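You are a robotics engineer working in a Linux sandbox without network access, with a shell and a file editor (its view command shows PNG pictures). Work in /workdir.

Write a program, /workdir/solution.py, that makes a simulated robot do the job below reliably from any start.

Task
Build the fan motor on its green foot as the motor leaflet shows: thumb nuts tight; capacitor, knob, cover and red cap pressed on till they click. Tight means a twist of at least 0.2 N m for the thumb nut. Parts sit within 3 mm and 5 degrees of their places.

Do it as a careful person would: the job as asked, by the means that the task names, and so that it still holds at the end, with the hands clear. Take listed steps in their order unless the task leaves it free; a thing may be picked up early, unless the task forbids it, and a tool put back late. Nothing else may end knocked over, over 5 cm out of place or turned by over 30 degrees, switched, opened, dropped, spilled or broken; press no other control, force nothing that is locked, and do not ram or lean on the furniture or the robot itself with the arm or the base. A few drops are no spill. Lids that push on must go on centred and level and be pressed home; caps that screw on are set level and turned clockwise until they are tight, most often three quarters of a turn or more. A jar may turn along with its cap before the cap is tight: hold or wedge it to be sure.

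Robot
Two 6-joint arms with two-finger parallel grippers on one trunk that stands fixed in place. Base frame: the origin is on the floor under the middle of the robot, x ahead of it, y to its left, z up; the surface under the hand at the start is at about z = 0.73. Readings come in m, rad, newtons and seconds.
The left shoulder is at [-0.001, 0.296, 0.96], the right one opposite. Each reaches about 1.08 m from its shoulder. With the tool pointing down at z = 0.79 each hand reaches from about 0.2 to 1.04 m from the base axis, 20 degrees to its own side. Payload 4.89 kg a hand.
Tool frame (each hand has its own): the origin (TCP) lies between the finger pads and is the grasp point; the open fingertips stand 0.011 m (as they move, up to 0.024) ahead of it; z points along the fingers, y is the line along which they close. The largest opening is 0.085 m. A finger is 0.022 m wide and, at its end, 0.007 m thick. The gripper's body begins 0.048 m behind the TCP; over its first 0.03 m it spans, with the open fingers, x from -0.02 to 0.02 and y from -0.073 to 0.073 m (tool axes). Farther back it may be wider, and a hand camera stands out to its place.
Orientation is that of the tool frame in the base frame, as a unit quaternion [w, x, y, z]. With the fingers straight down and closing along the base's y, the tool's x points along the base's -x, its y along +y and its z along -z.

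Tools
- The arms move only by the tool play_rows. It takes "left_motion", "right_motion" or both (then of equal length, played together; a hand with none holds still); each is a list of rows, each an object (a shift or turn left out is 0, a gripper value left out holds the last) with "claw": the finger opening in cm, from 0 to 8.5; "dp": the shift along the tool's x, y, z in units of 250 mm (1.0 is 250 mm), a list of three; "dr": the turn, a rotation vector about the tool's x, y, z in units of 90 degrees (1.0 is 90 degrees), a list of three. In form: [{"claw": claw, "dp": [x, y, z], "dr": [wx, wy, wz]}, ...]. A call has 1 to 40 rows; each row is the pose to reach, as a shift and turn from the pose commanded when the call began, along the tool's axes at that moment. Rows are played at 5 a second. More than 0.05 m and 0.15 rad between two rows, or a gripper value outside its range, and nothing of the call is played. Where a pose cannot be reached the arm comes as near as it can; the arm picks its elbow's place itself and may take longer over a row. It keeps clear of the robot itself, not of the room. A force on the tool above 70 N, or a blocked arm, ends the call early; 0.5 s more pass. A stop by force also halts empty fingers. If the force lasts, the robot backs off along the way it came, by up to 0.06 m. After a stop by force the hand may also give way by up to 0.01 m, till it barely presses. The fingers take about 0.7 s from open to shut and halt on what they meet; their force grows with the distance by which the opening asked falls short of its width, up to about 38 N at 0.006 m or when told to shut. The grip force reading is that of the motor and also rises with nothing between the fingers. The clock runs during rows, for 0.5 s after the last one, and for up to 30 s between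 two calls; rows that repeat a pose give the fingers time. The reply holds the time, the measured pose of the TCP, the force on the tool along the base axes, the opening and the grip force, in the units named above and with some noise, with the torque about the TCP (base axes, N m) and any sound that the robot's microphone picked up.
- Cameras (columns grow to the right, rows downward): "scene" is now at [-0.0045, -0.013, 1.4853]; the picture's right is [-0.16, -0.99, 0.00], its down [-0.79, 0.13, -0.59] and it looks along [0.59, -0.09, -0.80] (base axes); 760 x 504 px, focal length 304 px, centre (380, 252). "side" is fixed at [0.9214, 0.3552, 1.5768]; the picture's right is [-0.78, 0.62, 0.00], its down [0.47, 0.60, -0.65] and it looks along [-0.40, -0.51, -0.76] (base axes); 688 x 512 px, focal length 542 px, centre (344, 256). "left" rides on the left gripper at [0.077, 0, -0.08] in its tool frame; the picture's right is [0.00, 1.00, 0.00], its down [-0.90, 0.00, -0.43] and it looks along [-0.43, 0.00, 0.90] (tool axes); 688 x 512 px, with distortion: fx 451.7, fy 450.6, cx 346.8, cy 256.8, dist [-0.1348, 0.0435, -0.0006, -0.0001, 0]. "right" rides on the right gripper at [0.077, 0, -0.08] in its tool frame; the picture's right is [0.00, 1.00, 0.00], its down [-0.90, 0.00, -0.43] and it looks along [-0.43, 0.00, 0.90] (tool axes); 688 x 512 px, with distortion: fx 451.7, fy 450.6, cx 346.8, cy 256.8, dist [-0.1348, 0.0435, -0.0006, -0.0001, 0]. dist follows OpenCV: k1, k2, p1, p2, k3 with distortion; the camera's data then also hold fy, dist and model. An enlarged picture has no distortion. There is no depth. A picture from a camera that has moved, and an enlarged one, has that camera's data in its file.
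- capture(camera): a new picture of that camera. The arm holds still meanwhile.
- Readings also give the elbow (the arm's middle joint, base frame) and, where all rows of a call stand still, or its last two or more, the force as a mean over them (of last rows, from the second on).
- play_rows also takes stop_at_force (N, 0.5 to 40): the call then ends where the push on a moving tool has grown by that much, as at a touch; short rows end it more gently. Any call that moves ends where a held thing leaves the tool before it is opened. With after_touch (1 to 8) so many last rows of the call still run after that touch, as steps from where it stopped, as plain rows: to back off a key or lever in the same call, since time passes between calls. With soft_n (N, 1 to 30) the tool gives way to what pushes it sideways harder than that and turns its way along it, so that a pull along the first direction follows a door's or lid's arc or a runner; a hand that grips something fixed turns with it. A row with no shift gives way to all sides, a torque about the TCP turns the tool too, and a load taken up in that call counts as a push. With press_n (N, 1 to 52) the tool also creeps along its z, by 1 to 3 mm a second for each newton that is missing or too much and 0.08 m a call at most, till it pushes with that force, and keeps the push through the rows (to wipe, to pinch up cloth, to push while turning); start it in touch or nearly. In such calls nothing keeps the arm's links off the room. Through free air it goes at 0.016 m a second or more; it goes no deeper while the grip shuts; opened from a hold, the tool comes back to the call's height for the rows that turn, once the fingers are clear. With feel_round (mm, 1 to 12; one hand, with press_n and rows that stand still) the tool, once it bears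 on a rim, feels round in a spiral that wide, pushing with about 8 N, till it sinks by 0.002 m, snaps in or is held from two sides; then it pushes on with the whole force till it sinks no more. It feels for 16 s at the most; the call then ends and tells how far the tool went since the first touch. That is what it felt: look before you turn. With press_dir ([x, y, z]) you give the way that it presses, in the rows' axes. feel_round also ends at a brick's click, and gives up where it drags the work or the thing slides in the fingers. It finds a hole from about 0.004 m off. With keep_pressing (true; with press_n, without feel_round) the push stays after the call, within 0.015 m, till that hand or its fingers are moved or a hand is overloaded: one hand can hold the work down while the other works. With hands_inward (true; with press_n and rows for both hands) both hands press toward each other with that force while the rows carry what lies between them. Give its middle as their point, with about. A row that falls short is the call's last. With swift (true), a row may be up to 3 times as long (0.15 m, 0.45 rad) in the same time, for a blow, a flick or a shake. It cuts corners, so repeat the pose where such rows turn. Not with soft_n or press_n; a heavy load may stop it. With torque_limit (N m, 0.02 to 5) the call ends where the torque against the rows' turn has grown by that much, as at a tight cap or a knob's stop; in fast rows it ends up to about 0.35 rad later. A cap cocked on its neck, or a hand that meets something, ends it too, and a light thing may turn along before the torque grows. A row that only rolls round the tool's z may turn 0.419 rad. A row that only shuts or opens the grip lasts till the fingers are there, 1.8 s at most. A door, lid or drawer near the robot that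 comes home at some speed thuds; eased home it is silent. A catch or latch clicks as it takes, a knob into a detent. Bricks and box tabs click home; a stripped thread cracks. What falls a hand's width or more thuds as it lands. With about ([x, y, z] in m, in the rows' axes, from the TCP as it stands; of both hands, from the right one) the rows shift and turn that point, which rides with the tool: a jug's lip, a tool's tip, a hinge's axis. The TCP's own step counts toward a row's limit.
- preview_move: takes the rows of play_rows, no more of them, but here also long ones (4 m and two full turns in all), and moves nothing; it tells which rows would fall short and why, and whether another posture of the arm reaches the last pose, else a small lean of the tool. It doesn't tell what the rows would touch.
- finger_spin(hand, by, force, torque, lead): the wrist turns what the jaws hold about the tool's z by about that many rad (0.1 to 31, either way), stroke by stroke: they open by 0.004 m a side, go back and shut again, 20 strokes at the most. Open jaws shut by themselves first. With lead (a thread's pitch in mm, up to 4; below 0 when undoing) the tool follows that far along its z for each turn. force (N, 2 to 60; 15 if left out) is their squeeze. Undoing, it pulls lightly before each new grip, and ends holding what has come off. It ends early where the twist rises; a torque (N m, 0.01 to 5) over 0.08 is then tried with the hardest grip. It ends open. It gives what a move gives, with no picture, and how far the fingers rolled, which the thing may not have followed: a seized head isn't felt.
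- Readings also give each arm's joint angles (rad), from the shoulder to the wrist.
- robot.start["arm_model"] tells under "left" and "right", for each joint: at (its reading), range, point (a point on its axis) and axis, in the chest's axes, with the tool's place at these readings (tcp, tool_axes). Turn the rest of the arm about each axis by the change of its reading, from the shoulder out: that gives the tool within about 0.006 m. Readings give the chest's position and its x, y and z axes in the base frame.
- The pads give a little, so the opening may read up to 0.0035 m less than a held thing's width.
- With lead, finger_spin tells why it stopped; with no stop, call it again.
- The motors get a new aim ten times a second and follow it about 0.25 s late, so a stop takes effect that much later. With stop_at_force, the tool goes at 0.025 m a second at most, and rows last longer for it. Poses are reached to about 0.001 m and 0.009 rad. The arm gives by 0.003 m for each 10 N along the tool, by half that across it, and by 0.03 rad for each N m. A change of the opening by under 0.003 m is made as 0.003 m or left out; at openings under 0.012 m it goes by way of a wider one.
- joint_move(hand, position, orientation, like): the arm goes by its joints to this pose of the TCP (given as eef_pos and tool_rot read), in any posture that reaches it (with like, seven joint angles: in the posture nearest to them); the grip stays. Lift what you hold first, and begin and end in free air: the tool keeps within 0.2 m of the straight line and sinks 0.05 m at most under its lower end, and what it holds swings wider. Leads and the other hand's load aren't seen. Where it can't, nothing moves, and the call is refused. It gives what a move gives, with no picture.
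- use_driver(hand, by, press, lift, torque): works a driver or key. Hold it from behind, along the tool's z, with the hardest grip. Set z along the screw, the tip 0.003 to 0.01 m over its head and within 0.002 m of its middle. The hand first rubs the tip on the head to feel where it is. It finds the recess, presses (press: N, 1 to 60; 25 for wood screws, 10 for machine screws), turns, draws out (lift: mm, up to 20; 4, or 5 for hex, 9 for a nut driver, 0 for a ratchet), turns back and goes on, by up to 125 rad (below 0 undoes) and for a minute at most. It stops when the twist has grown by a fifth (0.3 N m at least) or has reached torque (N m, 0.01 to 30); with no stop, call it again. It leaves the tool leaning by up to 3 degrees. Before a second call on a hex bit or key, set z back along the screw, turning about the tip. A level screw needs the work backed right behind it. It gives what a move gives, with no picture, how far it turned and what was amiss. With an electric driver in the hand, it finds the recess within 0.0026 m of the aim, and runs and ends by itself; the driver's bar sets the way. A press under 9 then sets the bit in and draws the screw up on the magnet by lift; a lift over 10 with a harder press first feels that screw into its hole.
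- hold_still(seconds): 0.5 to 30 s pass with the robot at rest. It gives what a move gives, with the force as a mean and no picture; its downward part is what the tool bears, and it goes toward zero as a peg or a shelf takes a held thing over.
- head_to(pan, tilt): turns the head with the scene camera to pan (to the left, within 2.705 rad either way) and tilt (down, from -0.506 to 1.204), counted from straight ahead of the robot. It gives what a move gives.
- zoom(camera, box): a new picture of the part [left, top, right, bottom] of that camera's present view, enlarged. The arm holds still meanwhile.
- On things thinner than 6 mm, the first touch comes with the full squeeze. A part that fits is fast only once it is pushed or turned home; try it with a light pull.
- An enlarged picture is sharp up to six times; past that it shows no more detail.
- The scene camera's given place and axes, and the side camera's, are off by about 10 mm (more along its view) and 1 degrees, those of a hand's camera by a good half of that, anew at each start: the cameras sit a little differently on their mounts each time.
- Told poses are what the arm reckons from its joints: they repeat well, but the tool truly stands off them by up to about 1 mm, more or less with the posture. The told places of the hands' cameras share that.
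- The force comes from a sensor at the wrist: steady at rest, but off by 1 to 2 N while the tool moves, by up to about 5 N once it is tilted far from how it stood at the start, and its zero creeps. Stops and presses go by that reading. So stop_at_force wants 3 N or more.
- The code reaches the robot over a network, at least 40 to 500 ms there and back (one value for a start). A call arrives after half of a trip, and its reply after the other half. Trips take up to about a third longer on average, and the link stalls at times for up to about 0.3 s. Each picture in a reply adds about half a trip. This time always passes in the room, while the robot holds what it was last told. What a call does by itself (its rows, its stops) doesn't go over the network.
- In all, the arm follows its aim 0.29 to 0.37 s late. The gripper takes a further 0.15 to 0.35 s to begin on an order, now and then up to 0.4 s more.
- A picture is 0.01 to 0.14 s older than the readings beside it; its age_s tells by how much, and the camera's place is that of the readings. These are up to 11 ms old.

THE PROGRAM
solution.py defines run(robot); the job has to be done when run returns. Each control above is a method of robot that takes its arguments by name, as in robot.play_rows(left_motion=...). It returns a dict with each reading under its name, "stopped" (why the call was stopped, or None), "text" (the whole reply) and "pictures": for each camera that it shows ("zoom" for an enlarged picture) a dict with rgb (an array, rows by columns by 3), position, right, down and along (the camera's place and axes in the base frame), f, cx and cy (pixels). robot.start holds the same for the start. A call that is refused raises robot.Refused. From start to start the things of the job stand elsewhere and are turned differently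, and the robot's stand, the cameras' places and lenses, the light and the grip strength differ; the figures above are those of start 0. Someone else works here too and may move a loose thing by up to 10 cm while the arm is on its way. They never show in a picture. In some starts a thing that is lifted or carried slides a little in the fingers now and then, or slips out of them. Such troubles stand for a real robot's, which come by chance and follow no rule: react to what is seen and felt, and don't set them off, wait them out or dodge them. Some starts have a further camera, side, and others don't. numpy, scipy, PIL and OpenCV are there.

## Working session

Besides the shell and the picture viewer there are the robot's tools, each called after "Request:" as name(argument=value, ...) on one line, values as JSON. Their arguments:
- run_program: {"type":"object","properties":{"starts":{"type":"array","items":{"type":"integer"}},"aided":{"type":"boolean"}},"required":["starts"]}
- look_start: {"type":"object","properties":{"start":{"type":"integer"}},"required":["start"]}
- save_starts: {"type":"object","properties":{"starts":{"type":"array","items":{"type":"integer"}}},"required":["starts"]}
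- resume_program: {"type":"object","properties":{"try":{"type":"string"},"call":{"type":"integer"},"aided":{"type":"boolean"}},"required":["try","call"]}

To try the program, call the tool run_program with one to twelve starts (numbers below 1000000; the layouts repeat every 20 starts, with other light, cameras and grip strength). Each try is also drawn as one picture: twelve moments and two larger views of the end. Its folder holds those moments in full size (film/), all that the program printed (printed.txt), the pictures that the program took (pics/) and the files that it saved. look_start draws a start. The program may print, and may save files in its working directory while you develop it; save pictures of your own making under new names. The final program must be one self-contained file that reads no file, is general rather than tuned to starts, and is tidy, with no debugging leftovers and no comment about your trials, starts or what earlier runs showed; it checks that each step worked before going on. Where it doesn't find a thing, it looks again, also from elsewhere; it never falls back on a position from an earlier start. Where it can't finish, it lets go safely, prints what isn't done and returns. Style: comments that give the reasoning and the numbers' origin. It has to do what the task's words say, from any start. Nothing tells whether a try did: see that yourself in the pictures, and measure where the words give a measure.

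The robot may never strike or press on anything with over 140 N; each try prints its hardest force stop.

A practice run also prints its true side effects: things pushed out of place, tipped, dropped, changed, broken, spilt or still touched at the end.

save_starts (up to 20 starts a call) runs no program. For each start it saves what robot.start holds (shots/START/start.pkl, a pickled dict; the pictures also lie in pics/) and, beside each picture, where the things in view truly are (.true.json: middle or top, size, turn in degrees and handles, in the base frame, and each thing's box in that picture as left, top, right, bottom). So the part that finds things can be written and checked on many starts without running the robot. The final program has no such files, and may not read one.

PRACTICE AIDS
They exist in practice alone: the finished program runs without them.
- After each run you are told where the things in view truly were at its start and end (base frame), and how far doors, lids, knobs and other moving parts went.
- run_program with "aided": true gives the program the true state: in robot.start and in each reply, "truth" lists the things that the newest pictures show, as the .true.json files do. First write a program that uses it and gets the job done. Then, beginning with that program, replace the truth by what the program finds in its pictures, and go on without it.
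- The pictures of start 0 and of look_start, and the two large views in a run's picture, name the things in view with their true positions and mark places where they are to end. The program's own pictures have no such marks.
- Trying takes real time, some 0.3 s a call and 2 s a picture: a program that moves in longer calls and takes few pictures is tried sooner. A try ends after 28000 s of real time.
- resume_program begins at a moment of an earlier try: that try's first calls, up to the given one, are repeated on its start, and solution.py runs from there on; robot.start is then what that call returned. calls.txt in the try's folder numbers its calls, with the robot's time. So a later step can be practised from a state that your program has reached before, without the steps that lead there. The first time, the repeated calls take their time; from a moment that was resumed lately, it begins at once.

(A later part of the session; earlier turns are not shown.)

```bash
cd /workdir && ls src dev && wc -l src/*.py && cat src/74_finder.py
```

```text
dev:
base0.py
black7.pkl
corr0.pkl
dv.py
ed.py
exp1.py
exp_survey.py
geo0.pkl
geo1.pkl
geofit.py
harness.py
lg
main.py
mk.sh
mounts.pkl
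mounts2.pkl
multi.py
opt.json
parL.pkl
prep.py
rows.pkl
scene0.pkl
scene1.pkl
scene10.pkl
scene11.pkl
scene12.pkl
scene13.pkl
scene19.pkl
scene2.pkl
scene6.pkl
scene7.pkl
scene8.pkl
scene9.pkl
slips.py
src_ctx3
src_ctx4
src_ctx5
src_ctx6
src_ctx7a
src_ctx7b
stats.py
t1.py
t10.py
t11.py
t12.py
t13.py
t14.py
t15.py
t16.py
t17.py
t18.py
t19.py
t2.py
t20.py
t21.py
t22.py
t23.py
t24.py
t25.py
t26.py
t27.py
t28.py
t29.py
t3.py
t30.py
t31.py
t32.py
t33.py
t34.py
t35.py
t4.py
t5.py
t6.py
t7.py
t8.py
t9.py
vtools.py

src:
10_geometry.py
20_shape.py
30_parts.py
40_vision.py
50_arm.py
55_relief.py
60_bench.py
70_hands.py
74_finder.py
78_planner.py
82_job.py
86_build.py
   119 src/10_geometry.py
   170 src/20_shape.py
   211 src/30_parts.py
   188 src/40_vision.py
   227 src/50_arm.py
   323 src/55_relief.py
   203 src/60_bench.py
    98 src/70_hands.py
   147 src/74_finder.py
   290 src/78_planner.py
   131 src/82_job.py
   280 src/86_build.py
  2387 total
# ---------------------------------------------------------------------------------------------
# Finding the foot and the parts
# ---------------------------------------------------------------------------------------------

class Finder(Hands):
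    def shoot(self, arm, eye, at):
        """A picture from high above all things; if the arm falls short, it shows nearly as much."""
        R = DOWN @ rot(Y * (.445 - math.atan2(at[0] - eye[0], eye[2] - at[2])))
        arm.move(Pose(eye - R @ CAMERA.p, R), rest=2, opening=85)
        return arm.look()

    def rise(self, arm):
        """Brings an arm up to the height of the overviews, with the other one out of its way."""
        self.use(arm)
        if arm.aim.p[2] < 1050:
            self.park(arm)

    def overviews(self, arm, forward=0.):
        self.rise(arm)
        return [self.shoot(arm, vec(x + forward, y * arm.sign - 80, 1330), vec(x + 330, y * arm.sign - 80, TABLE))
                for x, y in ((400, 410), (470, 245), (410, 85))]

    def close_views(self, arm, plate):
        """The foot with the hand turned four ways, which tells the camera's error from the foot's place."""
        views, at = [], plate.p + Z * 45
        for yaw in (-2.2, -1., 1., 2.2):
            R = rot(Z * yaw) @ DOWN
            arm.move(Pose(at - R @ CAMERA(Z * 390), R), rest=2)
            views.append(arm.look(at, 115))
        return views

    def sweep(self, arm, plate):
        """Pictures of this arm's side of the table, staggered so that edges of all directions shift between them."""
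        self.rise(arm)
        views = []
        for i, y in enumerate((90, 240) if arm.sign > 0 else (-70, -220, -370)):
            for j in (0, 1, 2)[::(-1) ** i]:
                at = plate.p + (160 * j - 110 + 35 * (-1) ** i * arm.sign, y + 25 * (-1) ** j, 0)
                eye = vec(np.clip(at[0] - 40, 290 + 35 * (i % 2), 720 - 35 * (i % 2)), at[1], 1150)
                views.append(self.shoot(arm, eye, at))
        return views

    def adjust(self, arm, views, plate):
        """Sets the camera's mount from views of the foot; gives the foot's pose, or None if they don't agree."""
        views = [view for view in views if view.inside(view.project(plate.p)[0], 60)]
        best = 0., None, None
        guesses = [vec(0, 0, 0), *(9 * sign * axis for axis in (Z, X, Y) for sign in (1, -1))]
        for guess, yaw in itertools.product(guesses, (0, PI)):
            foot, mount = calibrate(views, plate.spun(yaw) @ PLATE_MIDDLE.inv(), Pose(guess),
                                    (18, 14, 12, 10, 8, 6, 5, 4, 3, 3, 2, 2, 1.5, 1, .7, .5, .5))
            quality = support(FOOT, foot, views)
            views[-1].camera = views[-1].told @ mount
            pads = support(PADS, views[-1].tool, views[-1:], reach=.3)
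            log(f'adjust {arm.side} {len(views)} {guess} {yaw:.1f} foot {quality:.2f} pads {pads:.2f}', pz(foot), mount.p, np.degrees(rotvec(mount.R)))  # DEV
            best = max(best, (quality + .2 * pads, foot, mount), key=first)
            if quality > .48 and pads > .7:
                break
        for view in views:
            view.shed()
        if best[0] < .45:
            return None
        arm.mount = best[2]
        return best[1]

    def get_bearings(self):
        """Finds the foot, and by it the errors of both hand cameras; gives the pictures of the table."""
        for arm in self.arms:
            arm.move(Pose((*arm.aim.p[:2], 1100), DOWN), arm.rest, opening=85)
        for forward in (0, 120, -80):
            views = [view for arm in self.arms[::-1] for view in self.overviews(arm, forward)]
            plate, feet = find_foot(views), []
            for arm in self.arms if plate else []:
                self.rise(arm)
                close = self.close_views(arm, plate)
                views += self.sweep(arm, plate)
                feet.append(self.adjust(arm, close + [view for view in views if view.arm is arm], plate))
            if feet and all(feet):
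                break
        else:
            raise Setback('the green foot was not found')
        self.bench.foot = upright((*(feet[0].p + feet[1].p)[:2] / 2, TABLE), feet[0].yaw)
        table = self.bench.foot(np.mgrid[-200:200:5., -450:250:5., 0:1].reshape(3, -1).T)
        for arm, foot in zip(self.arms, feet):
            arm.bias = self.bench.foot.p - foot.p
            arm.aim, arm.pose = arm.aim.shifted(arm.bias), arm.pose.shifted(arm.bias)
            own = [view for view in views if view.arm is arm]
            for view in own:
                arm.place(view)
            arm.wood = np.median(np.vstack([colours_at(view, table) for view in own]), 0)
        return views

    def find_foot_again(self):
        """Finds the foot afresh, with what is built on it."""
        bench, assembly = self.bench, self.bench.assembly()
        views = self.views_round(bench.foot.p + Z * 40, 220)
        plate = find_foot(views) if views else None
        starts = [bench.foot] + [plate.spun(yaw) @ PLATE_MIDDLE.inv() for yaw in (0, PI) if plate]
        prior = stiffness((30, 30, .5), (1e-4, 1e-4, .3))
        fits = [fit(assembly, start, views, prior, (12, 8, 6, 4, 3, 2, 1.5, 1, .7), every=2) for start in starts]
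        bench.move_foot(max([bench.foot, *fits], key=lambda foot: support(assembly, foot, views)))

    def take_stock(self, wanted, views=None):
        """Maps the whole table afresh and enters all the wanted parts that it can find."""
        bench = self.bench
        plate = bench.foot @ PLATE_MIDDLE
        views = views or [view for arm in self.arms for view in self.overviews(arm) + self.sweep(arm, plate)]
        dump_views(views, 'survey')  # DEV
        survey = Survey(views, bench.foot.p + (-300, -630, 0), bench.foot.p + (450, 400, 70), TABLE + 300)
        bench.things = [thing for thing in bench.things if thing.built]
        bench.map_clutter(survey)
        missing = bench.identify(survey, wanted)
        log('stock: missing', [k.name for k in missing], *(f'\n    {t.kind.name} {t.merit:.2f} {pz(t.pose)}' for t in bench.things if not t.built))  # DEV
        for kind in missing:
            self.pick_out(kind, survey, 7)

    def pick_out(self, kind, survey, visits):
        """Goes to the places where a survey hints at a part, and enters it if close pictures show it."""
        return next(filter(None, (self.examine(kind, at) for at in survey.suspects(kind, self.bench)[:visits])), None)

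    def examine(self, kind, at):
        """Looks from all sides for a part near a point, in any attitude; enters and gives it, or None."""
        bench, reach = self.bench, 1.5 * kind.radius + 9
        views = self.views_round(at, reach)
        if len(views) < 2:
            return None
        survey = Survey(views, at - reach, at + reach, step=float(np.clip(kind.radius / 15, 1, 2)))
        merit, pose = survey.best_fit(kind, bench)
        log('examine', kind.name, len(views), at, [(round(float(max(e, -99))), round(float(m), 2), str(P(kind.middle)), round(math.degrees(P.tilt))) for e, m, P in sorted(survey.found, key=first, reverse=True)[:3]])  # DEV
        if pose: [dbg(f'examine {kind.name} {merit:.2f}', view, [(kind.shape, pose)], bench.blockers(at)) for view in views]  # DEV
        if merit < .55:
            return None
        thing = bench.add(kind, at_rest(kind, pose))
        thing.examined = True
        return thing

    def search(self, kind, near):
        """Looks for a part that isn't where it was: it may have rolled, or been moved by up to 100 mm."""
        bench = self.bench
        thing = self.examine(kind, near)
        if not thing:
            at, reach = vec(*near[:2], TABLE + 10), 125 + kind.radius
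            views = self.views_round(at, reach)
            if len(views) > 2:
                survey = Survey(views, at - reach, at + reach)
                bench.map_clutter(survey)
                thing = self.pick_out(kind, survey, 4)
        return thing
```

```bash
cd /workdir && cat src/78_planner.py
```

```text
# ---------------------------------------------------------------------------------------------
# Choosing how to take a part
# ---------------------------------------------------------------------------------------------

class Hold:
    """The tool's pose on a part that is turned about its axis by spin.

    The fingers open to wide and shut on width. gap is the least room that the hand must have.
    """

    def __init__(self, pose, spin, width, wide, cost, gap=.5):
        self.pose, self.spin, self.width, self.wide, self.cost, self.gap = pose, spin, width, wide, cost, gap


def firm_holds(kind, leans):
    """Holds with the fingers shutting along the part's y and leaning from its axis."""
    holds, (low, high) = [], kind.band
    for lean in {sign * lean for lean in leans for sign in (1, -1)}:
        R, sin, cos = DOWN @ rot(Y * lean), abs(math.sin(lean)), abs(math.cos(lean))
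        inset, heights, shallow = 0., kind.tips, 0.
        if lean:
            # The part's axis crosses the pads as deep as leaves their corners 1.5 mm clear when it lies flat.
            inset = float(np.clip((kind.girth - 1.5 - 11 * cos) / sin, 2, 11))
            beyond = min(inset / cos, 11 / sin)
            if abs(lean) > 2.1:
                heights = [high - 2 - beyond]
            elif abs(lean) > 1.05:
                heights = [min(low + 11, (low + high) / 2)]
            else:
                # When it stands, the lower corners must clear the table as well.
                tips = sorted({max(tip, 2 + max(11 - inset * sin / cos, 0) * sin) for tip in kind.tips})
                heights, shallow = [tip + beyond for tip in tips], max(tips[0] + 4 - high, 0)
        for rank, height in enumerate(heights):
            pose = Pose(Z * height - R @ Z * (fingertip(kind.width) - inset), R)
            holds += [Hold(pose, spin, kind.width, kind.wide, abs(lean) + .15 * rank + shallow) for spin in kind.sides]
    return holds


def makeshift_holds(kind, pose):
    """Holds that only get a part out of a tight place: shallow, off its middle, across other sides or a wall."""
    holds, (low, high), size = [], kind.band, np.ptp(kind.skin, axis=0)
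    room = min(7, kind.wide - kind.width)
    pinches = [(Z * z, heading(side + PI / 2), kind.width, room)
               for side in kind.sides for z in (low + 2.5, (low + high) / 2, high - 2.5)]
    if kind.radius < 35:
        axes = (X, Z) if kind.period else (Z,)
        pinches += [(kind.middle, sign * axis, size @ axis, room) for axis in axes for sign in (1, -1)]
    if kind.pinch:
        radius, z, width = kind.pinch
        pinches += [(heading(side + by) * radius + Z * z, sign * heading(side + by), width, 8)
                    for side in turns(4) for by in (0, -.25, .25) for sign in (1, -1)]
    for centre, across, width, room in pinches:
        y = pose.R @ across
        if abs(y[2]) > .6:
            continue
        z = unit(y * y[2] - Z)
        for lean, depth, aside in itertools.product((0, .35, -.35, .7, -.7), (8, 5, 2.5), (0, 5, -5, 9, -9)):
            R = rot(y * lean) @ np.column_stack([np.cross(y, z), y, z])
            tool = Pose(pose(centre) + R @ vec(aside, 0, depth - fingertip(width)), R)
            cost = 4 / depth + (aside / 9) ** 2 + .03 * norm(centre - kind.middle)
            # The hand comes by feel, so it may graze a neighbour.
            holds.append(Hold(pose.inv() @ tool, 0., width, width + room, cost, -.7))
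    return holds


def hand_gaps(tool, opening, cloud):
    """How far from the hand those points are that are near it."""
    local = tool.inv()(cloud)
    near = (abs(local[:, 0] - 20) < 90) & (abs(local[:, 1]) < 85) & (local[:, 2] < 40)
    return np.append(hand_shape(round(opening)).distances(local[near]), 99)


def lies_level(pose):
    return not .001 < abs(pose.axis[2]) < .999


def lowest(tool, opening):
    return tool(hand_skin(round(opening)))[:, 2].min()


def cheapest(options, *stages):
    """The option with the least sum of costs, or None. Later stages are worked out only where they matter.

    A stage gives an option's next cost, or a list of (cost, option) that it branches into.
    """
    order = itertools.count()
    queue = [(0., 0, next(order), option) for option in options]
    while queue:
        total, done, _, option = heapq.heappop(queue)
        if done == len(stages):
            return option
        result = stages[done](option)
        for cost, branch in result if isinstance(result, list) else [(result, option)]:
            if cost < math.inf:
                heapq.heappush(queue, (total + cost, done + 1, next(order), branch))
    return None


class Stance:
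    """The hand on a part where it is taken up (thing is then given, with its skin as own) or set down.

    frame is the part's, turned about its axis to suit the fingers.
    """

    def __init__(self, frame, hold, surroundings, thing=None, own=None):
        self.frame, self.hold, self.thing, self.own = frame, hold, thing, own
        self.known, self.clutter, self.walls = surroundings
        self.tool = frame @ hold.pose
        self.tilt = math.acos(np.clip(-self.tool.axis[2], -1, 1))
        self.strains = {}

    def hover(self):
        """Where the hand comes from: along its fingers from 25 mm over the part, or, with the part, from above."""
        if self.own is None:
            return self.tool.shifted(Z * 60)
        tip = self.tool(Z * fingertip(self.hold.wide))
        return self.tool.backed((self.own[:, 2].max() + 25 - tip[2]) / math.cos(self.tilt))

    def strain(self, arm):
        if self.tilt > 1.1:
            return math.inf
        if arm not in self.strains:
            self.strains[arm] = arm.strain(self.tool) + 1.2 * self.tilt ** 2
            if self.tilt > .1 and arm.strain(self.hover) == math.inf:
                self.strains[arm] = math.inf
        return self.strains[arm]

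    def crowding(self):
        """0 where the hand has 8 mm of room, infinite where it would touch something."""
        tool, width, taking = self.tool, self.hold.width, self.own is not None
        wide = self.hold.wide if taking else min(self.hold.wide, width + 6)
        floor = self.own[:, 2].min() if taking and lies_level(self.frame) else TABLE
        # The nearest points come first, and rule most stances out.
        if lowest(tool, width) < floor + .7 or hand_gaps(tool, wide, self.known[:700]).min() < self.hold.gap:
            return math.inf
        # The open fingers must pass the part, and nothing wider of it may lie between them.
        if taking and any(hand_gaps(tool, opening, self.own).min() < .3 for opening in (wide, min(width + 3.5, wide))):
            return math.inf
        spare, hits, wall_hits = 7.5, 0., 0
        for back, opening in [(0, wide), (0, width)] + [(20, wide), (45, wide)] * (taking and self.tilt > .1):
            spare = min(spare, hand_gaps(tool.backed(back), opening, self.known).min() - self.hold.gap)
            # The clutter is known to 2 mm only and has stray points, so it counts by how much of it is in the way.
            hits = max(hits, np.clip(.4 - hand_gaps(tool.backed(back), opening, self.clutter) / 10, 0, 1).sum())
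            wall_hits = max(wall_hits, np.sum(hand_gaps(tool.backed(back), opening, self.walls) < 1))
            if spare < 0 or hits > 60:
                return math.inf
        return 2 / (spare + .5) - .25 + .1 * hits + min(.2 * wall_hits, 3)

    def doubt(self):
        """What failed once may fail again: a like turn of the hand, or fingers where they have met something."""
        tool, wide = self.tool, round(self.hold.wide)
        failed = sum(2 / (1 + (norm(tool.R - R) / .5) ** 4) for R in self.thing.failures)
        for ends in self.thing.snags:
            below = (ends[:, None] - Z * vec(0, 6, 12, 18)[:, None]).reshape(-1, 3)
            gaps = [hand_shape(wide).distances(tool.backed(back).inv()(below)) for back in (0, 15, 30)]
            met = np.mean(np.min(gaps, 0).reshape(len(ends), -1).min(1) < 1.5)
            alike = abs(unit(ends[1] - ends[0]) @ tool.R[:, 1]) > .85 and lowest(tool, wide) < ends[:, 2].min() + 1
            failed += math.inf if met > .8 else 4 * met + alike
        return failed if failed < 3.8 or self.thing.snags else math.inf

    def wrist_cost(self, arm):
        joints, cloud = arm.wrist(self.tool), np.vstack([self.known, self.clutter])
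        hits = sum(np.sum(np.linalg.norm(cloud - joint, axis=1) < 75) for joint in joints)
        return 0. if hits < 8 and joints[:, 2].min() > TABLE + 75 else math.inf


Plan = collections.namedtuple('Plan', 'arm take put')


class Planner(Finder):
    def plan(self, thing, holds, targets, then=lambda frame: True, ask=True):
        """The best way to carry a part to a target; None if there is none.

        targets gives, for a turn of the fingers about the part, the frames that it may be set
        down in, each with a cost. then tells if such a frame will do. ask: ask the robot about reach.
        """
        bench, kind, own, refused = self.bench, thing.kind, thing.pose(thing.kind.skin), []
        # The board under a part is not in the fingers' way.
        here = bench.surroundings(thing.middle, own[:, 2].min() + 4 if lies_level(thing.pose) else TABLE, thing)
        there = functools.cache(lambda *at: bench.surroundings(vec(*at), TABLE, thing))
        puts = {}

        def take_cost(plan):
            """Fingers that shut uphill would tip a round part."""
            arm, take = plan.arm, plan.take
            if take.strain(arm) == math.inf:
                return math.inf
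            return (take.hold.cost + take.strain(arm) + 4 * take.tool.R[2, 1] ** 2
                    + .1 * (norm(arm.aim.p - arm.rest.p) < 30) + 3 * (not in_sight(thing.middle, take.hover)))

        def branch(plan):
            found, hold = [], plan.take.hold
            for frame, cost in targets(hold.spin):
                if (frame, hold.pose) not in puts:
                    puts[frame, hold.pose] = Stance(frame, hold, there(*np.round(frame(kind.middle), -1)))
                put = puts[frame, hold.pose]
                found.append((cost + put.strain(plan.arm), plan._replace(put=put)))
            return found

        def reach_cost(arm, stance):
            """What is near a pose that the robot has refused is taken as refused, too."""
            marks = np.vstack([arm.wrist(stance.tool), 40 * stance.tool.R[:, 0]])
            if any(abs(marks - other).max() < 30 for other in refused):
                return math.inf
            self.use(arm)
            if all(self.way(arm, tool, stance.hold.wide) for tool in (stance.tool, stance.hover)):
                return 0.
            refused.append(marks)
            return math.inf

        takes = [Stance(thing.pose.spun(hold.spin), hold, here, thing, own) for hold in holds]
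        return cheapest(
            [Plan(arm, take, None) for take in takes for arm in self.arms],
            take_cost,
            lambda plan: plan.take.doubt,
            lambda plan: plan.take.crowding,
            lambda plan: plan.take.wrist_cost(plan.arm),
            branch,
            lambda plan: plan.put.crowding,
            lambda plan: plan.put.wrist_cost(plan.arm),
            lambda plan: 0. if then(plan.put.frame) else math.inf,
            lambda plan: ask and (reach_cost(plan.arm, plan.take) or reach_cost(plan.arm, plan.put)))

    def plan_building(self, thing, step, ask=True):
        """A way to carry a part straight to its seat."""
        kind, seat = thing.kind, self.bench.foot @ step.seat
        long = kind in (ROTOR, CAPACITOR)
        # How a short part lies in the fingers is known well enough only if it was taken up level.
        if thing.pose.tilt > .05 and not long:
            return None
        any_turn = [(seat.spun(by), 0.) for by in turns(24)]

        @functools.cache
        def targets(spin):
            if not kind.period:
                return any_turn
            return [(seat.spun(spin + by), 0.) for by in turns(round(2 * PI / kind.period))]

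        return self.plan(thing, firm_holds(kind, (0, .3, .62, .8, .98) if long else (0,)), targets, ask=ask)

    def resting_places(self, thing, attitudes):
        """Frames on free spots of the table, in these attitudes and turned any way, each with a cost."""
        kind, cloud, frames = thing.kind, self.bench.cloud(thing), []
        for rank, spot in enumerate(self.bench.free_spots(kind, thing)):
            near = cloud[np.linalg.norm(cloud - spot, axis=1) < 2 * kind.radius + 20]
            for R in (rot(Z * yaw) @ attitude for yaw in turns(12) for attitude in attitudes):
                frame = Pose(spot - R @ kind.middle, R)
                frame = frame.shifted(Z * (TABLE - kind.bottom(frame)))
                if np.all(kind.shape.distances(frame.inv()(near)) > 8):
                    frames.append((frame, .15 * rank))
        return frames

    def plan_staging(self, thing, step=None):
        """A way to set a part down on a free spot, such that it can be built in from there."""
        kind = thing.kind
        # A long part is laid flat. What is upside down is turned over in two goes.
        halfway = thing.pose.tilt > 2.1 and kind not in (ROTOR, CAPACITOR)
        flat = halfway or kind is CAPACITOR or (kind is ROTOR and thing.pose.tilt > .05)
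        frames = self.resting_places(thing, [rot(Y * PI / 2), rot(Y * PI / 2) @ rot(Z * PI)] if flat else [np.eye(3)])

        @functools.cache
        def will_do(frame):
            if not step or halfway:
                return True
            before = thing.pose, thing.failures, thing.snags
            thing.pose, thing.failures, thing.snags = frame, [], []
            found = self.plan_building(thing, step, ask=False)
            thing.pose, thing.failures, thing.snags = before
            return found is not None

        holds = firm_holds(kind, (0, .3, .62, .8, .98, 1.25, PI / 2, 1.9, 2.36))
        return self.plan(thing, holds, lambda _: frames, will_do)

    def plan_freeing(self, thing):
        """A way to get a part out into the open: level if it only leans, else as it lies."""
        frames = self.resting_places(thing, [np.eye(3) if thing.pose.tilt < .7 else thing.pose.R])
        return self.plan(thing, makeshift_holds(thing.kind, thing.pose), lambda _: frames)

    def plan_next(self, thing, step):
        """(plan, whether it builds the part in). A stage on the way is added where it is needed or clearly safer."""
        best = math.inf, None, False
        ways = (0., self.plan_building), (1.5, self.plan_staging), (2., lambda thing, _: self.plan_freeing(thing))
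        for extra, find in ways:
            plan = find(thing, step) if extra < best[0] else None
            if plan:
                best = min(best, (extra + plan.take.crowding + plan.take.doubt, plan, not extra), key=first)
        return best[1:]
```

```bash
cd /workdir && cat src/82_job.py
```

```text
# ---------------------------------------------------------------------------------------------
# Taking parts up and setting them down
# ---------------------------------------------------------------------------------------------

class Handler(Planner):
    def look_again(self, thing):
        """Replaces what is known of a loose part by what new pictures show; None if it isn't found nearby."""
        if thing in self.bench.things:
            self.bench.things.remove(thing)
        found = self.search(thing.kind, thing.middle)
        if found and norm(found.middle - thing.middle) < 4:
            found.failures, found.snags = thing.failures, thing.snags
        return found

    def sight_part(self, arm, thing):
        """The pose of a part as the hand sees it from just above; None if it doesn't lie as was thought."""
        kind, blockers = thing.kind, self.bench.blockers(thing.middle, thing)
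        views = [arm.look(thing.middle, kind.radius + 8)]
        prior = stiffness((3, 3, .2), (.003, .003, .1 if kind.period or thing.pose.tilt > .1 else 1e-4))
        starts = [thing.pose] + [thing.pose @ kind.flip] * (not kind.plain and not thing.examined)
        fits = [fit(kind.shape, start, views, prior, (3, 2, 1.5, 1, .7, .5), blockers, pivot=kind.middle)
                for start in starts]
        seen = max(fits, key=lambda pose: evidence(kind, pose, views, blockers))
        merit = merit_of(kind, seen, views, blockers, .6)
        log(f'hover: merit {merit:.2f} colour {colour_match(kind, seen, views):.2f} flip', [round(evidence(kind, pose, views, blockers)) for pose in fits], 'moved', seen.p - thing.pose.p, pz(seen))  # DEV
        dbg(f'hover {kind.name} {merit:.2f}', views[0], [(kind.shape, seen)], blockers)  # DEV
        same = seen is fits[0] and norm(seen(kind.middle) - thing.middle) < 4
        return seen if same and merit > (.45 if thing.examined else .7) else None

    def pick_up(self, thing, plan):
        """Looks at the part from just above, takes it and lifts it."""
        arm, kind, hold, tool = plan.arm, thing.kind, plan.take.hold, plan.take.tool
        self.use(arm)
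        back = norm(plan.take.hover.p - tool.p)
        thing.failures.append(tool.R)
        self.travel(arm, plan.take.hover, hold.wide, thing.snags)
        seen = self.sight_part(arm, thing)
        if not seen:
            self.look_again(thing)
            raise Setback(f'the {kind.name} was not as it had been seen')
        thing.pose, tool = seen, seen.spun(hold.spin) @ hold.pose
        arm.move(arm.toward(tool.backed(back - 15)))
        if not arm.feel(tool) and norm(arm.pose.p - tool.p) > 2:
            log('blocked', arm.pose.p - tool.p)  # DEV
            thing.snags.append(arm.finger_ends())
            arm.move(arm.aim.backed(back), stride=15.)
            self.look_again(thing)
            raise Setback(f'the fingers met something on their way to the {kind.name}')
        log('at grasp: err', arm.pose.p - tool.p)  # DEV
        arm.grip(0)
        # Shutting, the fingers centre the part.
        held = arm.pose.inv() @ seen
        arm.load, arm.hold, arm.held = thing, hold, held.shifted(-Y * held(seen.inv()(tool.p))[1])
        self.bench.things.remove(thing)
        self.check_load(arm)
        # The heaviest part weighs 5 N; what holds on much harder is not to be torn off.
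        free = arm.move(arm.aim.shifted(Z * 8), rest=0, stop_at_force=12.)
        self.check_load(arm)
        if not free:
            self.let_go(arm)
            raise Setback(f'the {kind.name} is stuck')
        arm.move(arm.aim.shifted(Z * 17), stride=10.)
        self.check_load(arm)

    def sight_load(self, arm):
        """Measures how the part lies in the fingers; False if it isn't seen there."""
        kind = arm.load.kind
        view = arm.look((arm.pose @ arm.held)(kind.middle), kind.radius + 10)
        due, axes = arm.pose @ arm.held, arm.pose.R
        grip = due.inv()(arm.pose(Z * (fingertip(arm.hold.width) - 4))) * Z
        # Mostly the part is as it was taken, or has turned onto its flats. It may also have slid or swung.
        tight, loose = stiffness((1, .5, .4), (.008, .02, .02), axes), stiffness((3, .7, 3), (.01, .15, .15), axes)
        starts = [(due.spun(by), tight, 1.) for by in ((0, -.13, .13, -.26, .26, -.39, .39) if kind.period else (0,))]
        starts += [(due.turned(axes[:, 1] * by, due(grip)).shifted(axes[:, 2] * down), loose, .88)
                   for by, down in ((0, 0), (-.15, 0), (.15, 0), (0, 3), (0, 7))]
        found = []
        for start, prior, odds in starts:
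            seen = fit(kind.shape, start, [view], prior, (3, 2, 1.5, 1, .7, .5, .4), pivot=grip, every=2)
            found.append((odds * support(kind.shape, seen, [view]) / kind.shows, seen))
        merit, seen = max(found, key=first)
        log(f'in hand: merit {merit:.2f} {np.array([m for m, _ in found])} shift', (seen(grip) - due(grip)) @ arm.pose.R, 'turn', np.degrees(rotvec(seen.R @ due.R.T)) @ arm.pose.R)  # DEV
        dbg(f'held {kind.name} {merit:.2f}', view, [(kind.shape, seen)])  # DEV
        if merit > .45:
            arm.held = arm.pose.inv() @ seen
        return merit > .45

    def let_go(self, arm):
        """Opens the fingers a little and draws them up; the part is entered where it was let go."""
        thing = arm.load
        thing.pose, arm.load = arm.pose @ arm.held, None
        self.bench.things.append(thing)
        arm.grip(min(arm.hold.wide, arm.hold.width + 6))
        cloud, across = self.bench.cloud(), arm.aim.R[:, 1]
        top = cloud[np.linalg.norm((cloud - thing.middle)[:, :2], axis=1) < 60, 2].max()
        # The pads first slide off along their own faces.
        off = arm.aim.shifted(20 * unit(Z - across * across[2]))
        arm.move(off, off.shifted(Z * max(top + 20 - lowest(off, arm.opening), 0)), stride=15.)
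        return thing

    def set_down(self, arm, pose):
        """Lowers the load till it stands on the table, or on the board if that is there."""
        self.travel(arm, pose.shifted(Z * 25) @ arm.held.inv())
        self.sight_load(arm)
        arm.move(arm.toward(pose.shifted(Z * 18) @ arm.held.inv()))
        arm.feel(pose.shifted(-Z * 8) @ arm.held.inv(), 4.)
        self.check_load(arm)
        self.bench.used.append(pose(arm.load.kind.middle))
        return self.let_go(arm)

    def stage(self, thing, plan):
        """Carries a part to a free spot and looks how it lies there."""
        self.pick_up(thing, plan)
        self.set_down(plan.arm, plan.put.frame.spun(-plan.take.hold.spin))
        thing.failures, thing.snags = [], []
        self.look_again(thing)

    def empty(self, arm):
        """Puts a part that is still held back where it was taken, or else straight down; gives the part."""
        thing = arm.load
        if arm.has_load():
            with contextlib.suppress(Setback):
                return self.set_down(arm, thing.pose)
        if arm.has_load():
            arm.feel(arm.pose.shifted(Z * (TABLE - 8 - thing.kind.bottom(arm.pose @ arm.held))), 4.)
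            return self.let_go(arm)
        # It has slipped out, and is looked for on whatever is below.
        pose, arm.load = arm.pose @ arm.held, None
        arm.grip(arm.hold.wide)
        arm.move(arm.aim.shifted(Z * 40), stride=15.)
        thing.pose = pose.shifted(-Z * self.bench.fall(pose(thing.kind.skin)))
        return thing
```

```bash
cd /workdir && cat src/86_build.py
```

```text
# ---------------------------------------------------------------------------------------------
# Building
# ---------------------------------------------------------------------------------------------

class Job(Handler):
    def wanted(self):
        return [step.kind for step in STEPS if not step.thing]

    def choose(self, kind):
        """The loose part of a kind that lies best, with its attitude made sure of."""
        if not self.bench.loose(kind):
            self.take_stock(self.wanted())
        for thing in sorted(self.bench.loose(kind),
                            key=lambda thing: norm(thing.middle - self.bench.foot.p) + 300 * len(thing.failures)):
            sure = thing.examined or thing.pose.tilt < .01 or abs(thing.pose.axis[2]) < .01
            found = thing if sure else self.look_again(thing)
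            if found:
                return found
        raise Setback(f'no {kind.name} was found')

    def sight_foot(self, arm):
        """Measures where the foot is as the arm reckons in this posture."""
        bench, view, assembly = self.bench, arm.look(), self.bench.assembly()
        load = [(arm.load.kind.shape, arm.pose @ arm.held)]
        prior = stiffness((2, 2, .5), (1e-4, 1e-4, .02))
        foot = fit(assembly, bench.foot, [view], prior, (3, 2, 1.5, 1, .7, .5), load, every=2)
        quality = support(assembly, foot, [view], load)
        log(f'foot: support {quality:.2f} shift', foot.p - bench.foot.p, 'now', pz(foot))  # DEV
        dbg(f'foot {quality:.2f}', view, [(assembly, foot)], load)  # DEV
        if quality < .2:
            self.look_again(self.empty(arm))
            self.find_foot_again()
            raise Setback('the foot was not where it had been')
        bench.move_foot(foot)

    def sight_seat(self, arm, step):
        """Measures the foot and the part's mate; gives the seat as it is entered and as it ends."""
        self.sight_foot(arm)
        bench, load = self.bench, [(arm.load.kind.shape, arm.pose @ arm.held)]
        seat = bench.foot @ step.seat
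        if step.kind is NUT:
            top = seat.p + Z * step.entry
            view, blockers = arm.look(top, 30), bench.blockers(top, FOOT) + load
            foot = fit(FOOT, bench.foot, [view], stiffness((.5, .5, .05), 1e-4), (1, .7, .5, .4), blockers)
            log(f'stud: support {support(FOOT, foot, [view], blockers):.2f} moved', (foot.p - bench.foot.p) @ arm.pose.R)  # DEV
            dbg('stud', view, [(FOOT, foot)], blockers)  # DEV
            seat = foot @ step.seat
        if not step.mate:
            return seat, seat
        mate = next(thing for thing in bench.things if thing.built and thing.kind is step.mate)
        kind = mate.kind
        top = mate.pose(Z * kind.height)
        view = arm.look(top - Z * 10, 35) if kind is ROTOR else arm.look(mate.middle, kind.radius + 5)
        # The rotor stands in its lower bearing, and may lean within the stator.
        prior, pivot = standing(kind, .6, .15, .02, .015 if kind is ROTOR else .003), Z * 14 * (kind is ROTOR)
        blockers = bench.blockers(top, mate) + load
        seen = fit(kind.shape, mate.pose, [view], prior, (2, 1.5, 1, .7, .5, .4), blockers, pivot=pivot)
        quality = support(kind.shape, seen, [view], blockers)
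        log(f'mate: support {quality:.2f} top moved', seen(Z * kind.height) - top, 'off', bench.foot.inv()(seen(Z * kind.height)) - step.seat.p)  # DEV
        dbg('mate', view, [(kind.shape, seen)], blockers)  # DEV
        if quality > .25:
            mate.pose = seen
        entry = seat.shifted((mate.pose(Z * kind.height) - seat.p) * [1, 1, 0])
        return entry, seat if step.kind is SILVER else entry

    @staticmethod
    def height(arm, seat):
        """How far the load is above its seat."""
        return (arm.pose @ arm.held).p[2] - seat.p[2]

    def insert(self, arm, step, spin):
        """Lowers the load onto its seat; where it catches, it is sighted again and tried a little to the side."""
        def tool(seat, height):
            return seat.spun(spin).shifted(Z * height) @ arm.held.inv()

        cross = [X, -X, Y, -Y]
        for offsets in ([0 * X], [0 * X] + [.8 * way for way in cross], [1.6 * way for way in cross]):
            # From 35 mm over the shaft the camera sees past the part to the shaft's top.
            self.travel(arm, tool(self.bench.foot @ step.seat, step.entry + (35 if step.mate is ROTOR else 12)))
            if not self.sight_load(arm):
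                raise Setback(f'the {step.kind.name} does not lie in the fingers as it should')
            entry, seat = self.sight_seat(arm, step)
            # The silver shield goes over the shaft, which may lean, and brings it upright before it meets the studs.
            stages = [(entry, step.entry - 6), (seat, step.entry - 12)] * (seat is not entry) + [(seat, -3)]
            for offset in offsets:
                aside = rot(Z * lean_and_yaw(arm.pose.R)[1]) @ offset
                arm.move(arm.toward(tool(entry.shifted(aside), step.entry + 4)))
                for place, height in stages:
                    if not arm.feel(tool(place.shifted(aside), height)):
                        break
                self.check_load(arm)
                log(f'down {offset[:2]}: height {self.height(arm, seat):.2f} off', ((arm.pose @ arm.held).p - seat.p)[:2], 'force', arm.force)  # DEV
                if self.height(arm, seat) < step.inside:
                    return seat
                arm.move(arm.aim.shifted(Z * (step.entry + 4 - self.height(arm, seat))), stride=15.)
        raise Setback(f'the {step.kind.name} would not go onto its seat')

    def press(self, arm, seat, force):
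        """The arm gives by 0.3 mm for each N."""
        arm.feel(arm.pose.shifted(-Z * (max(self.height(arm, seat), 0) + 2 + .35 * force)), force)
        log(f'pressed {force}: height {self.height(arm, seat):.2f} clicks', arm.clicks, arm.force)  # DEV

    def click_home(self, arm, seat, clicks):
        """Pushes the load down, harder each time, till it clicks, and then the rest of the way."""
        for force in (12, 20, 28, 36, 40):
            if arm.clicks == clicks:
                self.press(arm, seat, force)
        fast = arm.clicks > clicks or self.holds_on(arm)
        if fast and (arm.force[2] < 12 or self.height(arm, seat) > .7):
            # The hand springs back after a stop and may pull at the part. With the pads, it gives 0.45 mm for each N.
            sink = max(self.height(arm, seat), 0) + .45 * max(18 - arm.force[2], 0)
            arm.move(arm.aim.shifted(-Z * sink), stop_at_force=40.)
            log(f'home: height {self.height(arm, seat):.2f}', arm.force)  # DEV
        return fast

    @staticmethod
    def holds_on(arm):
        """Tries the load with a light pull, after easing off the push."""
        arm.move(arm.aim.shifted(Z * .3 * max(arm.force[2], 0)))
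        return not arm.feel(arm.pose.shifted(Z * 6), 4.) and arm.has_load()

    def grip_anew(self, arm, twist):
        """Lets go of the nut, turns the wrist's last joint to twist and grips again; gives the torque's zero."""
        arm.grip(NUT.width + 6)
        arm.roll(arm.twist(arm.aim) - twist)
        zero = arm.torque[2]
        arm.grip(0)
        self.check_load(arm)
        return zero

    def screw_down(self, arm):
        """Turns the nut in strokes of nearly a whole turn till it is tight."""
        nut = arm.pose @ arm.held
        tool = upright(nut.p + Z * (NUT.tips[0] + fingertip(NUT.width)), lean_and_yaw(arm.pose.R)[1]) @ Pose(R=DOWN)
        arm.grip(NUT.width + 6)
        arm.move(arm.toward(tool))
        arm.held = arm.pose.inv() @ nut
        # The thread's pitch is just under 1 mm, and the nut has 6.4 mm to go: seven or eight strokes.
        for stroke in range(12):
            zero = self.grip_anew(arm, 2.8)
            free = arm.roll(5.6, .85, torque_limit=.15)
            log(f'stroke {stroke} free {free} twist {arm.twist(arm.pose):.2f} height {(arm.pose @ arm.held).p[2] - TABLE - 100:.2f}', arm.force, arm.torque)  # DEV
            if not free and self.tighten(arm, zero):
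                if stroke > 3:
                    return True
                # Tight so soon, it is cocked on the thread.
                for _ in range(stroke + 2):
                    self.grip_anew(arm, -2.8)
                    arm.roll(-5.6, -.85)
                break
        if self.holds_on(arm):
            self.let_go(arm)
            raise Stop('a thumb nut is on its stud, but could not be made tight')
        return False

    @staticmethod
    def tighten(arm, zero):
        """Turns on in short steps, reading the twist at rest; it grows by 0.3 to 0.6 N m for each rad."""
        best, enough = 0., 1.12 * TIGHT
        while arm.twist(arm.aim) > -2.7 and best < 1.5 * TIGHT:
            arm.roll(min(.3 if best < .75 * TIGHT else .12, arm.twist(arm.aim) + 2.85), rest=2)
            twist = arm.torque[2] - zero
            best = max(best, twist)
            log(f'   tighten {twist:.3f} at {arm.twist(arm.pose):.2f}')  # DEV
            # Where it falls again, the fingers have slipped over the knurl and can do no more.
            if best > enough and twist < best - .025:
                break
        return best > enough

    def sits(self, thing, step, views):
        """Whether pictures show a part on its seat, within the task's 3 mm and 5 degrees."""
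        bench, kind = self.bench, thing.kind
        blockers, seat = bench.blockers(thing.middle, thing), bench.foot @ step.seat
        turn = thing.pose.yaw - seat.yaw
        seat = seat.spun(turn - wrap(turn, kind.period) if kind.period else turn)
        prior = standing(kind, 1., .7, .02, .02)
        seen = fit(kind.shape, seat, views, prior, (2, 1.5, 1, .7, .5), blockers, pivot=kind.middle)
        merit = support(kind.shape, seen, views, blockers) / kind.shows
        log(f'after: merit {merit:.2f} rel. seat', seat.inv()(seen(kind.middle)) - kind.middle, 'tilt %.1f' % math.degrees(seen.tilt))  # DEV
        [dbg(f'built {kind.name} {merit:.2f}', view, [(kind.shape, seen)], blockers) for view in views]  # DEV
        if merit < .4 or norm(seen(kind.middle) - seat(kind.middle)) > 3 or seen.tilt > math.radians(5):
            return False
        thing.pose = seat
        return True

    def build_in(self, thing, step, plan):
        arm, kind, clicks = plan.arm, thing.kind, plan.arm.clicks
        spin = plan.put.frame.yaw - (self.bench.foot @ step.seat).yaw - plan.take.hold.spin
        self.pick_up(thing, plan)
        seat = self.insert(arm, step, spin)
        if step.finish == 'screw' and not self.screw_down(arm):
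            raise Setback('the thumb nut did not take its thread')
        if step.finish == 'click' and not self.click_home(arm, seat, clicks):
            raise Setback(f'the {kind.name} did not click')
        self.let_go(arm)
        if not (self.sits(thing, step, [arm.look(thing.middle, kind.radius + 20)])
                or self.sits(thing, step, self.views_round(thing.middle, kind.radius + 16))):
            self.look_again(thing)
            raise Setback(f'the {kind.name} does not sit on its seat')
        thing.built, step.thing = True, thing

    def attempt(self, step):
        """Builds a part in, or brings it a stage nearer to that."""
        thing = self.choose(step.kind)
        # A part that slipped out over its seat may have slid home by itself.
        if (not step.finish and norm(thing.middle - (self.bench.foot @ step.seat)(step.kind.middle)) < 2
                and self.sits(thing, step, self.views_round(thing.middle, step.kind.radius + 16))):
            thing.built, step.thing = True, thing
            return
        plan, at_once = self.plan_next(thing, step)
        if at_once:
            log_plan('build', thing, plan)  # DEV
            self.build_in(thing, step, plan)
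            return
        if not plan:
            thing, plan = self.plan_room(thing)
        log_plan('stage', thing, plan)  # DEV
        self.stage(thing, plan)

    def plan_room(self, thing):
        """A neighbour that hems a part in, and a way to move it aside."""
        skin = cKDTree(thing.pose(thing.kind.skin))
        gaps = [(skin.query(other.pose(other.kind.skin))[0].min(), other) for other in self.bench.things
                if other is not thing and not other.built]
        thing.failures, thing.snags = [], []
        for gap, other in sorted(gaps, key=first):
            plan = self.plan_staging(other) if gap < 60 else None
            if plan:
                return other, plan
        self.look_again(thing)
        raise Setback(f'no way was found to take the {thing.kind.name}')

    def do(self, step):
        """Tries till the step is done; setbacks are mended, up to a number that chance alone hardly reaches."""
        setbacks = 0
        for _ in range(24):
            try:
                for arm in self.arms:
                    if arm.load:
                        self.look_again(self.empty(arm))
                self.attempt(step)
            except (Setback, self.robot.Refused) as setback:
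                print(f'Setback: {setback}.')
                log('SETBACK', setback)  # DEV
                setbacks += 1
            if step.thing:
                return
            if setbacks == OPT.get('setbacks', 8): break  # DEV
            if setbacks == 12:
                break
        raise Stop(f'the {step.kind.name} could not be built in')

    def build(self):
        if not self.bench.foot: self.take_stock(self.wanted(), self.get_bearings())  # DEV
        #FINAL self.take_stock(self.wanted(), self.get_bearings())
        for step in STEPS:
            if step.thing: continue  # DEV
            save_state(self, STEPS.index(step))  # DEV
            self.do(step)
            if STEPS.index(step) == OPT.get('last'): return  # DEV

    def leave(self):
        """Sets down what is still held, and takes the hands away."""
        for arm in self.arms:
            if arm.load:
                self.empty(arm)
            with contextlib.suppress(Setback, self.robot.Refused):
                self.park(arm)


def run(robot):
    job = Job(robot)
    job = dev_job(robot)  # DEV
    try:
        job.build()
        print('The fan motor is built.')
    except (Stop, robot.Refused) as reason:
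        print(f'Stopped: {reason}. Not built in: {", ".join(kind.name for kind in job.wanted())}.')
    except Exception: log(traceback.format_exc()); print(traceback.format_exc()[-500:]); return  # DEV
    job.leave()
```

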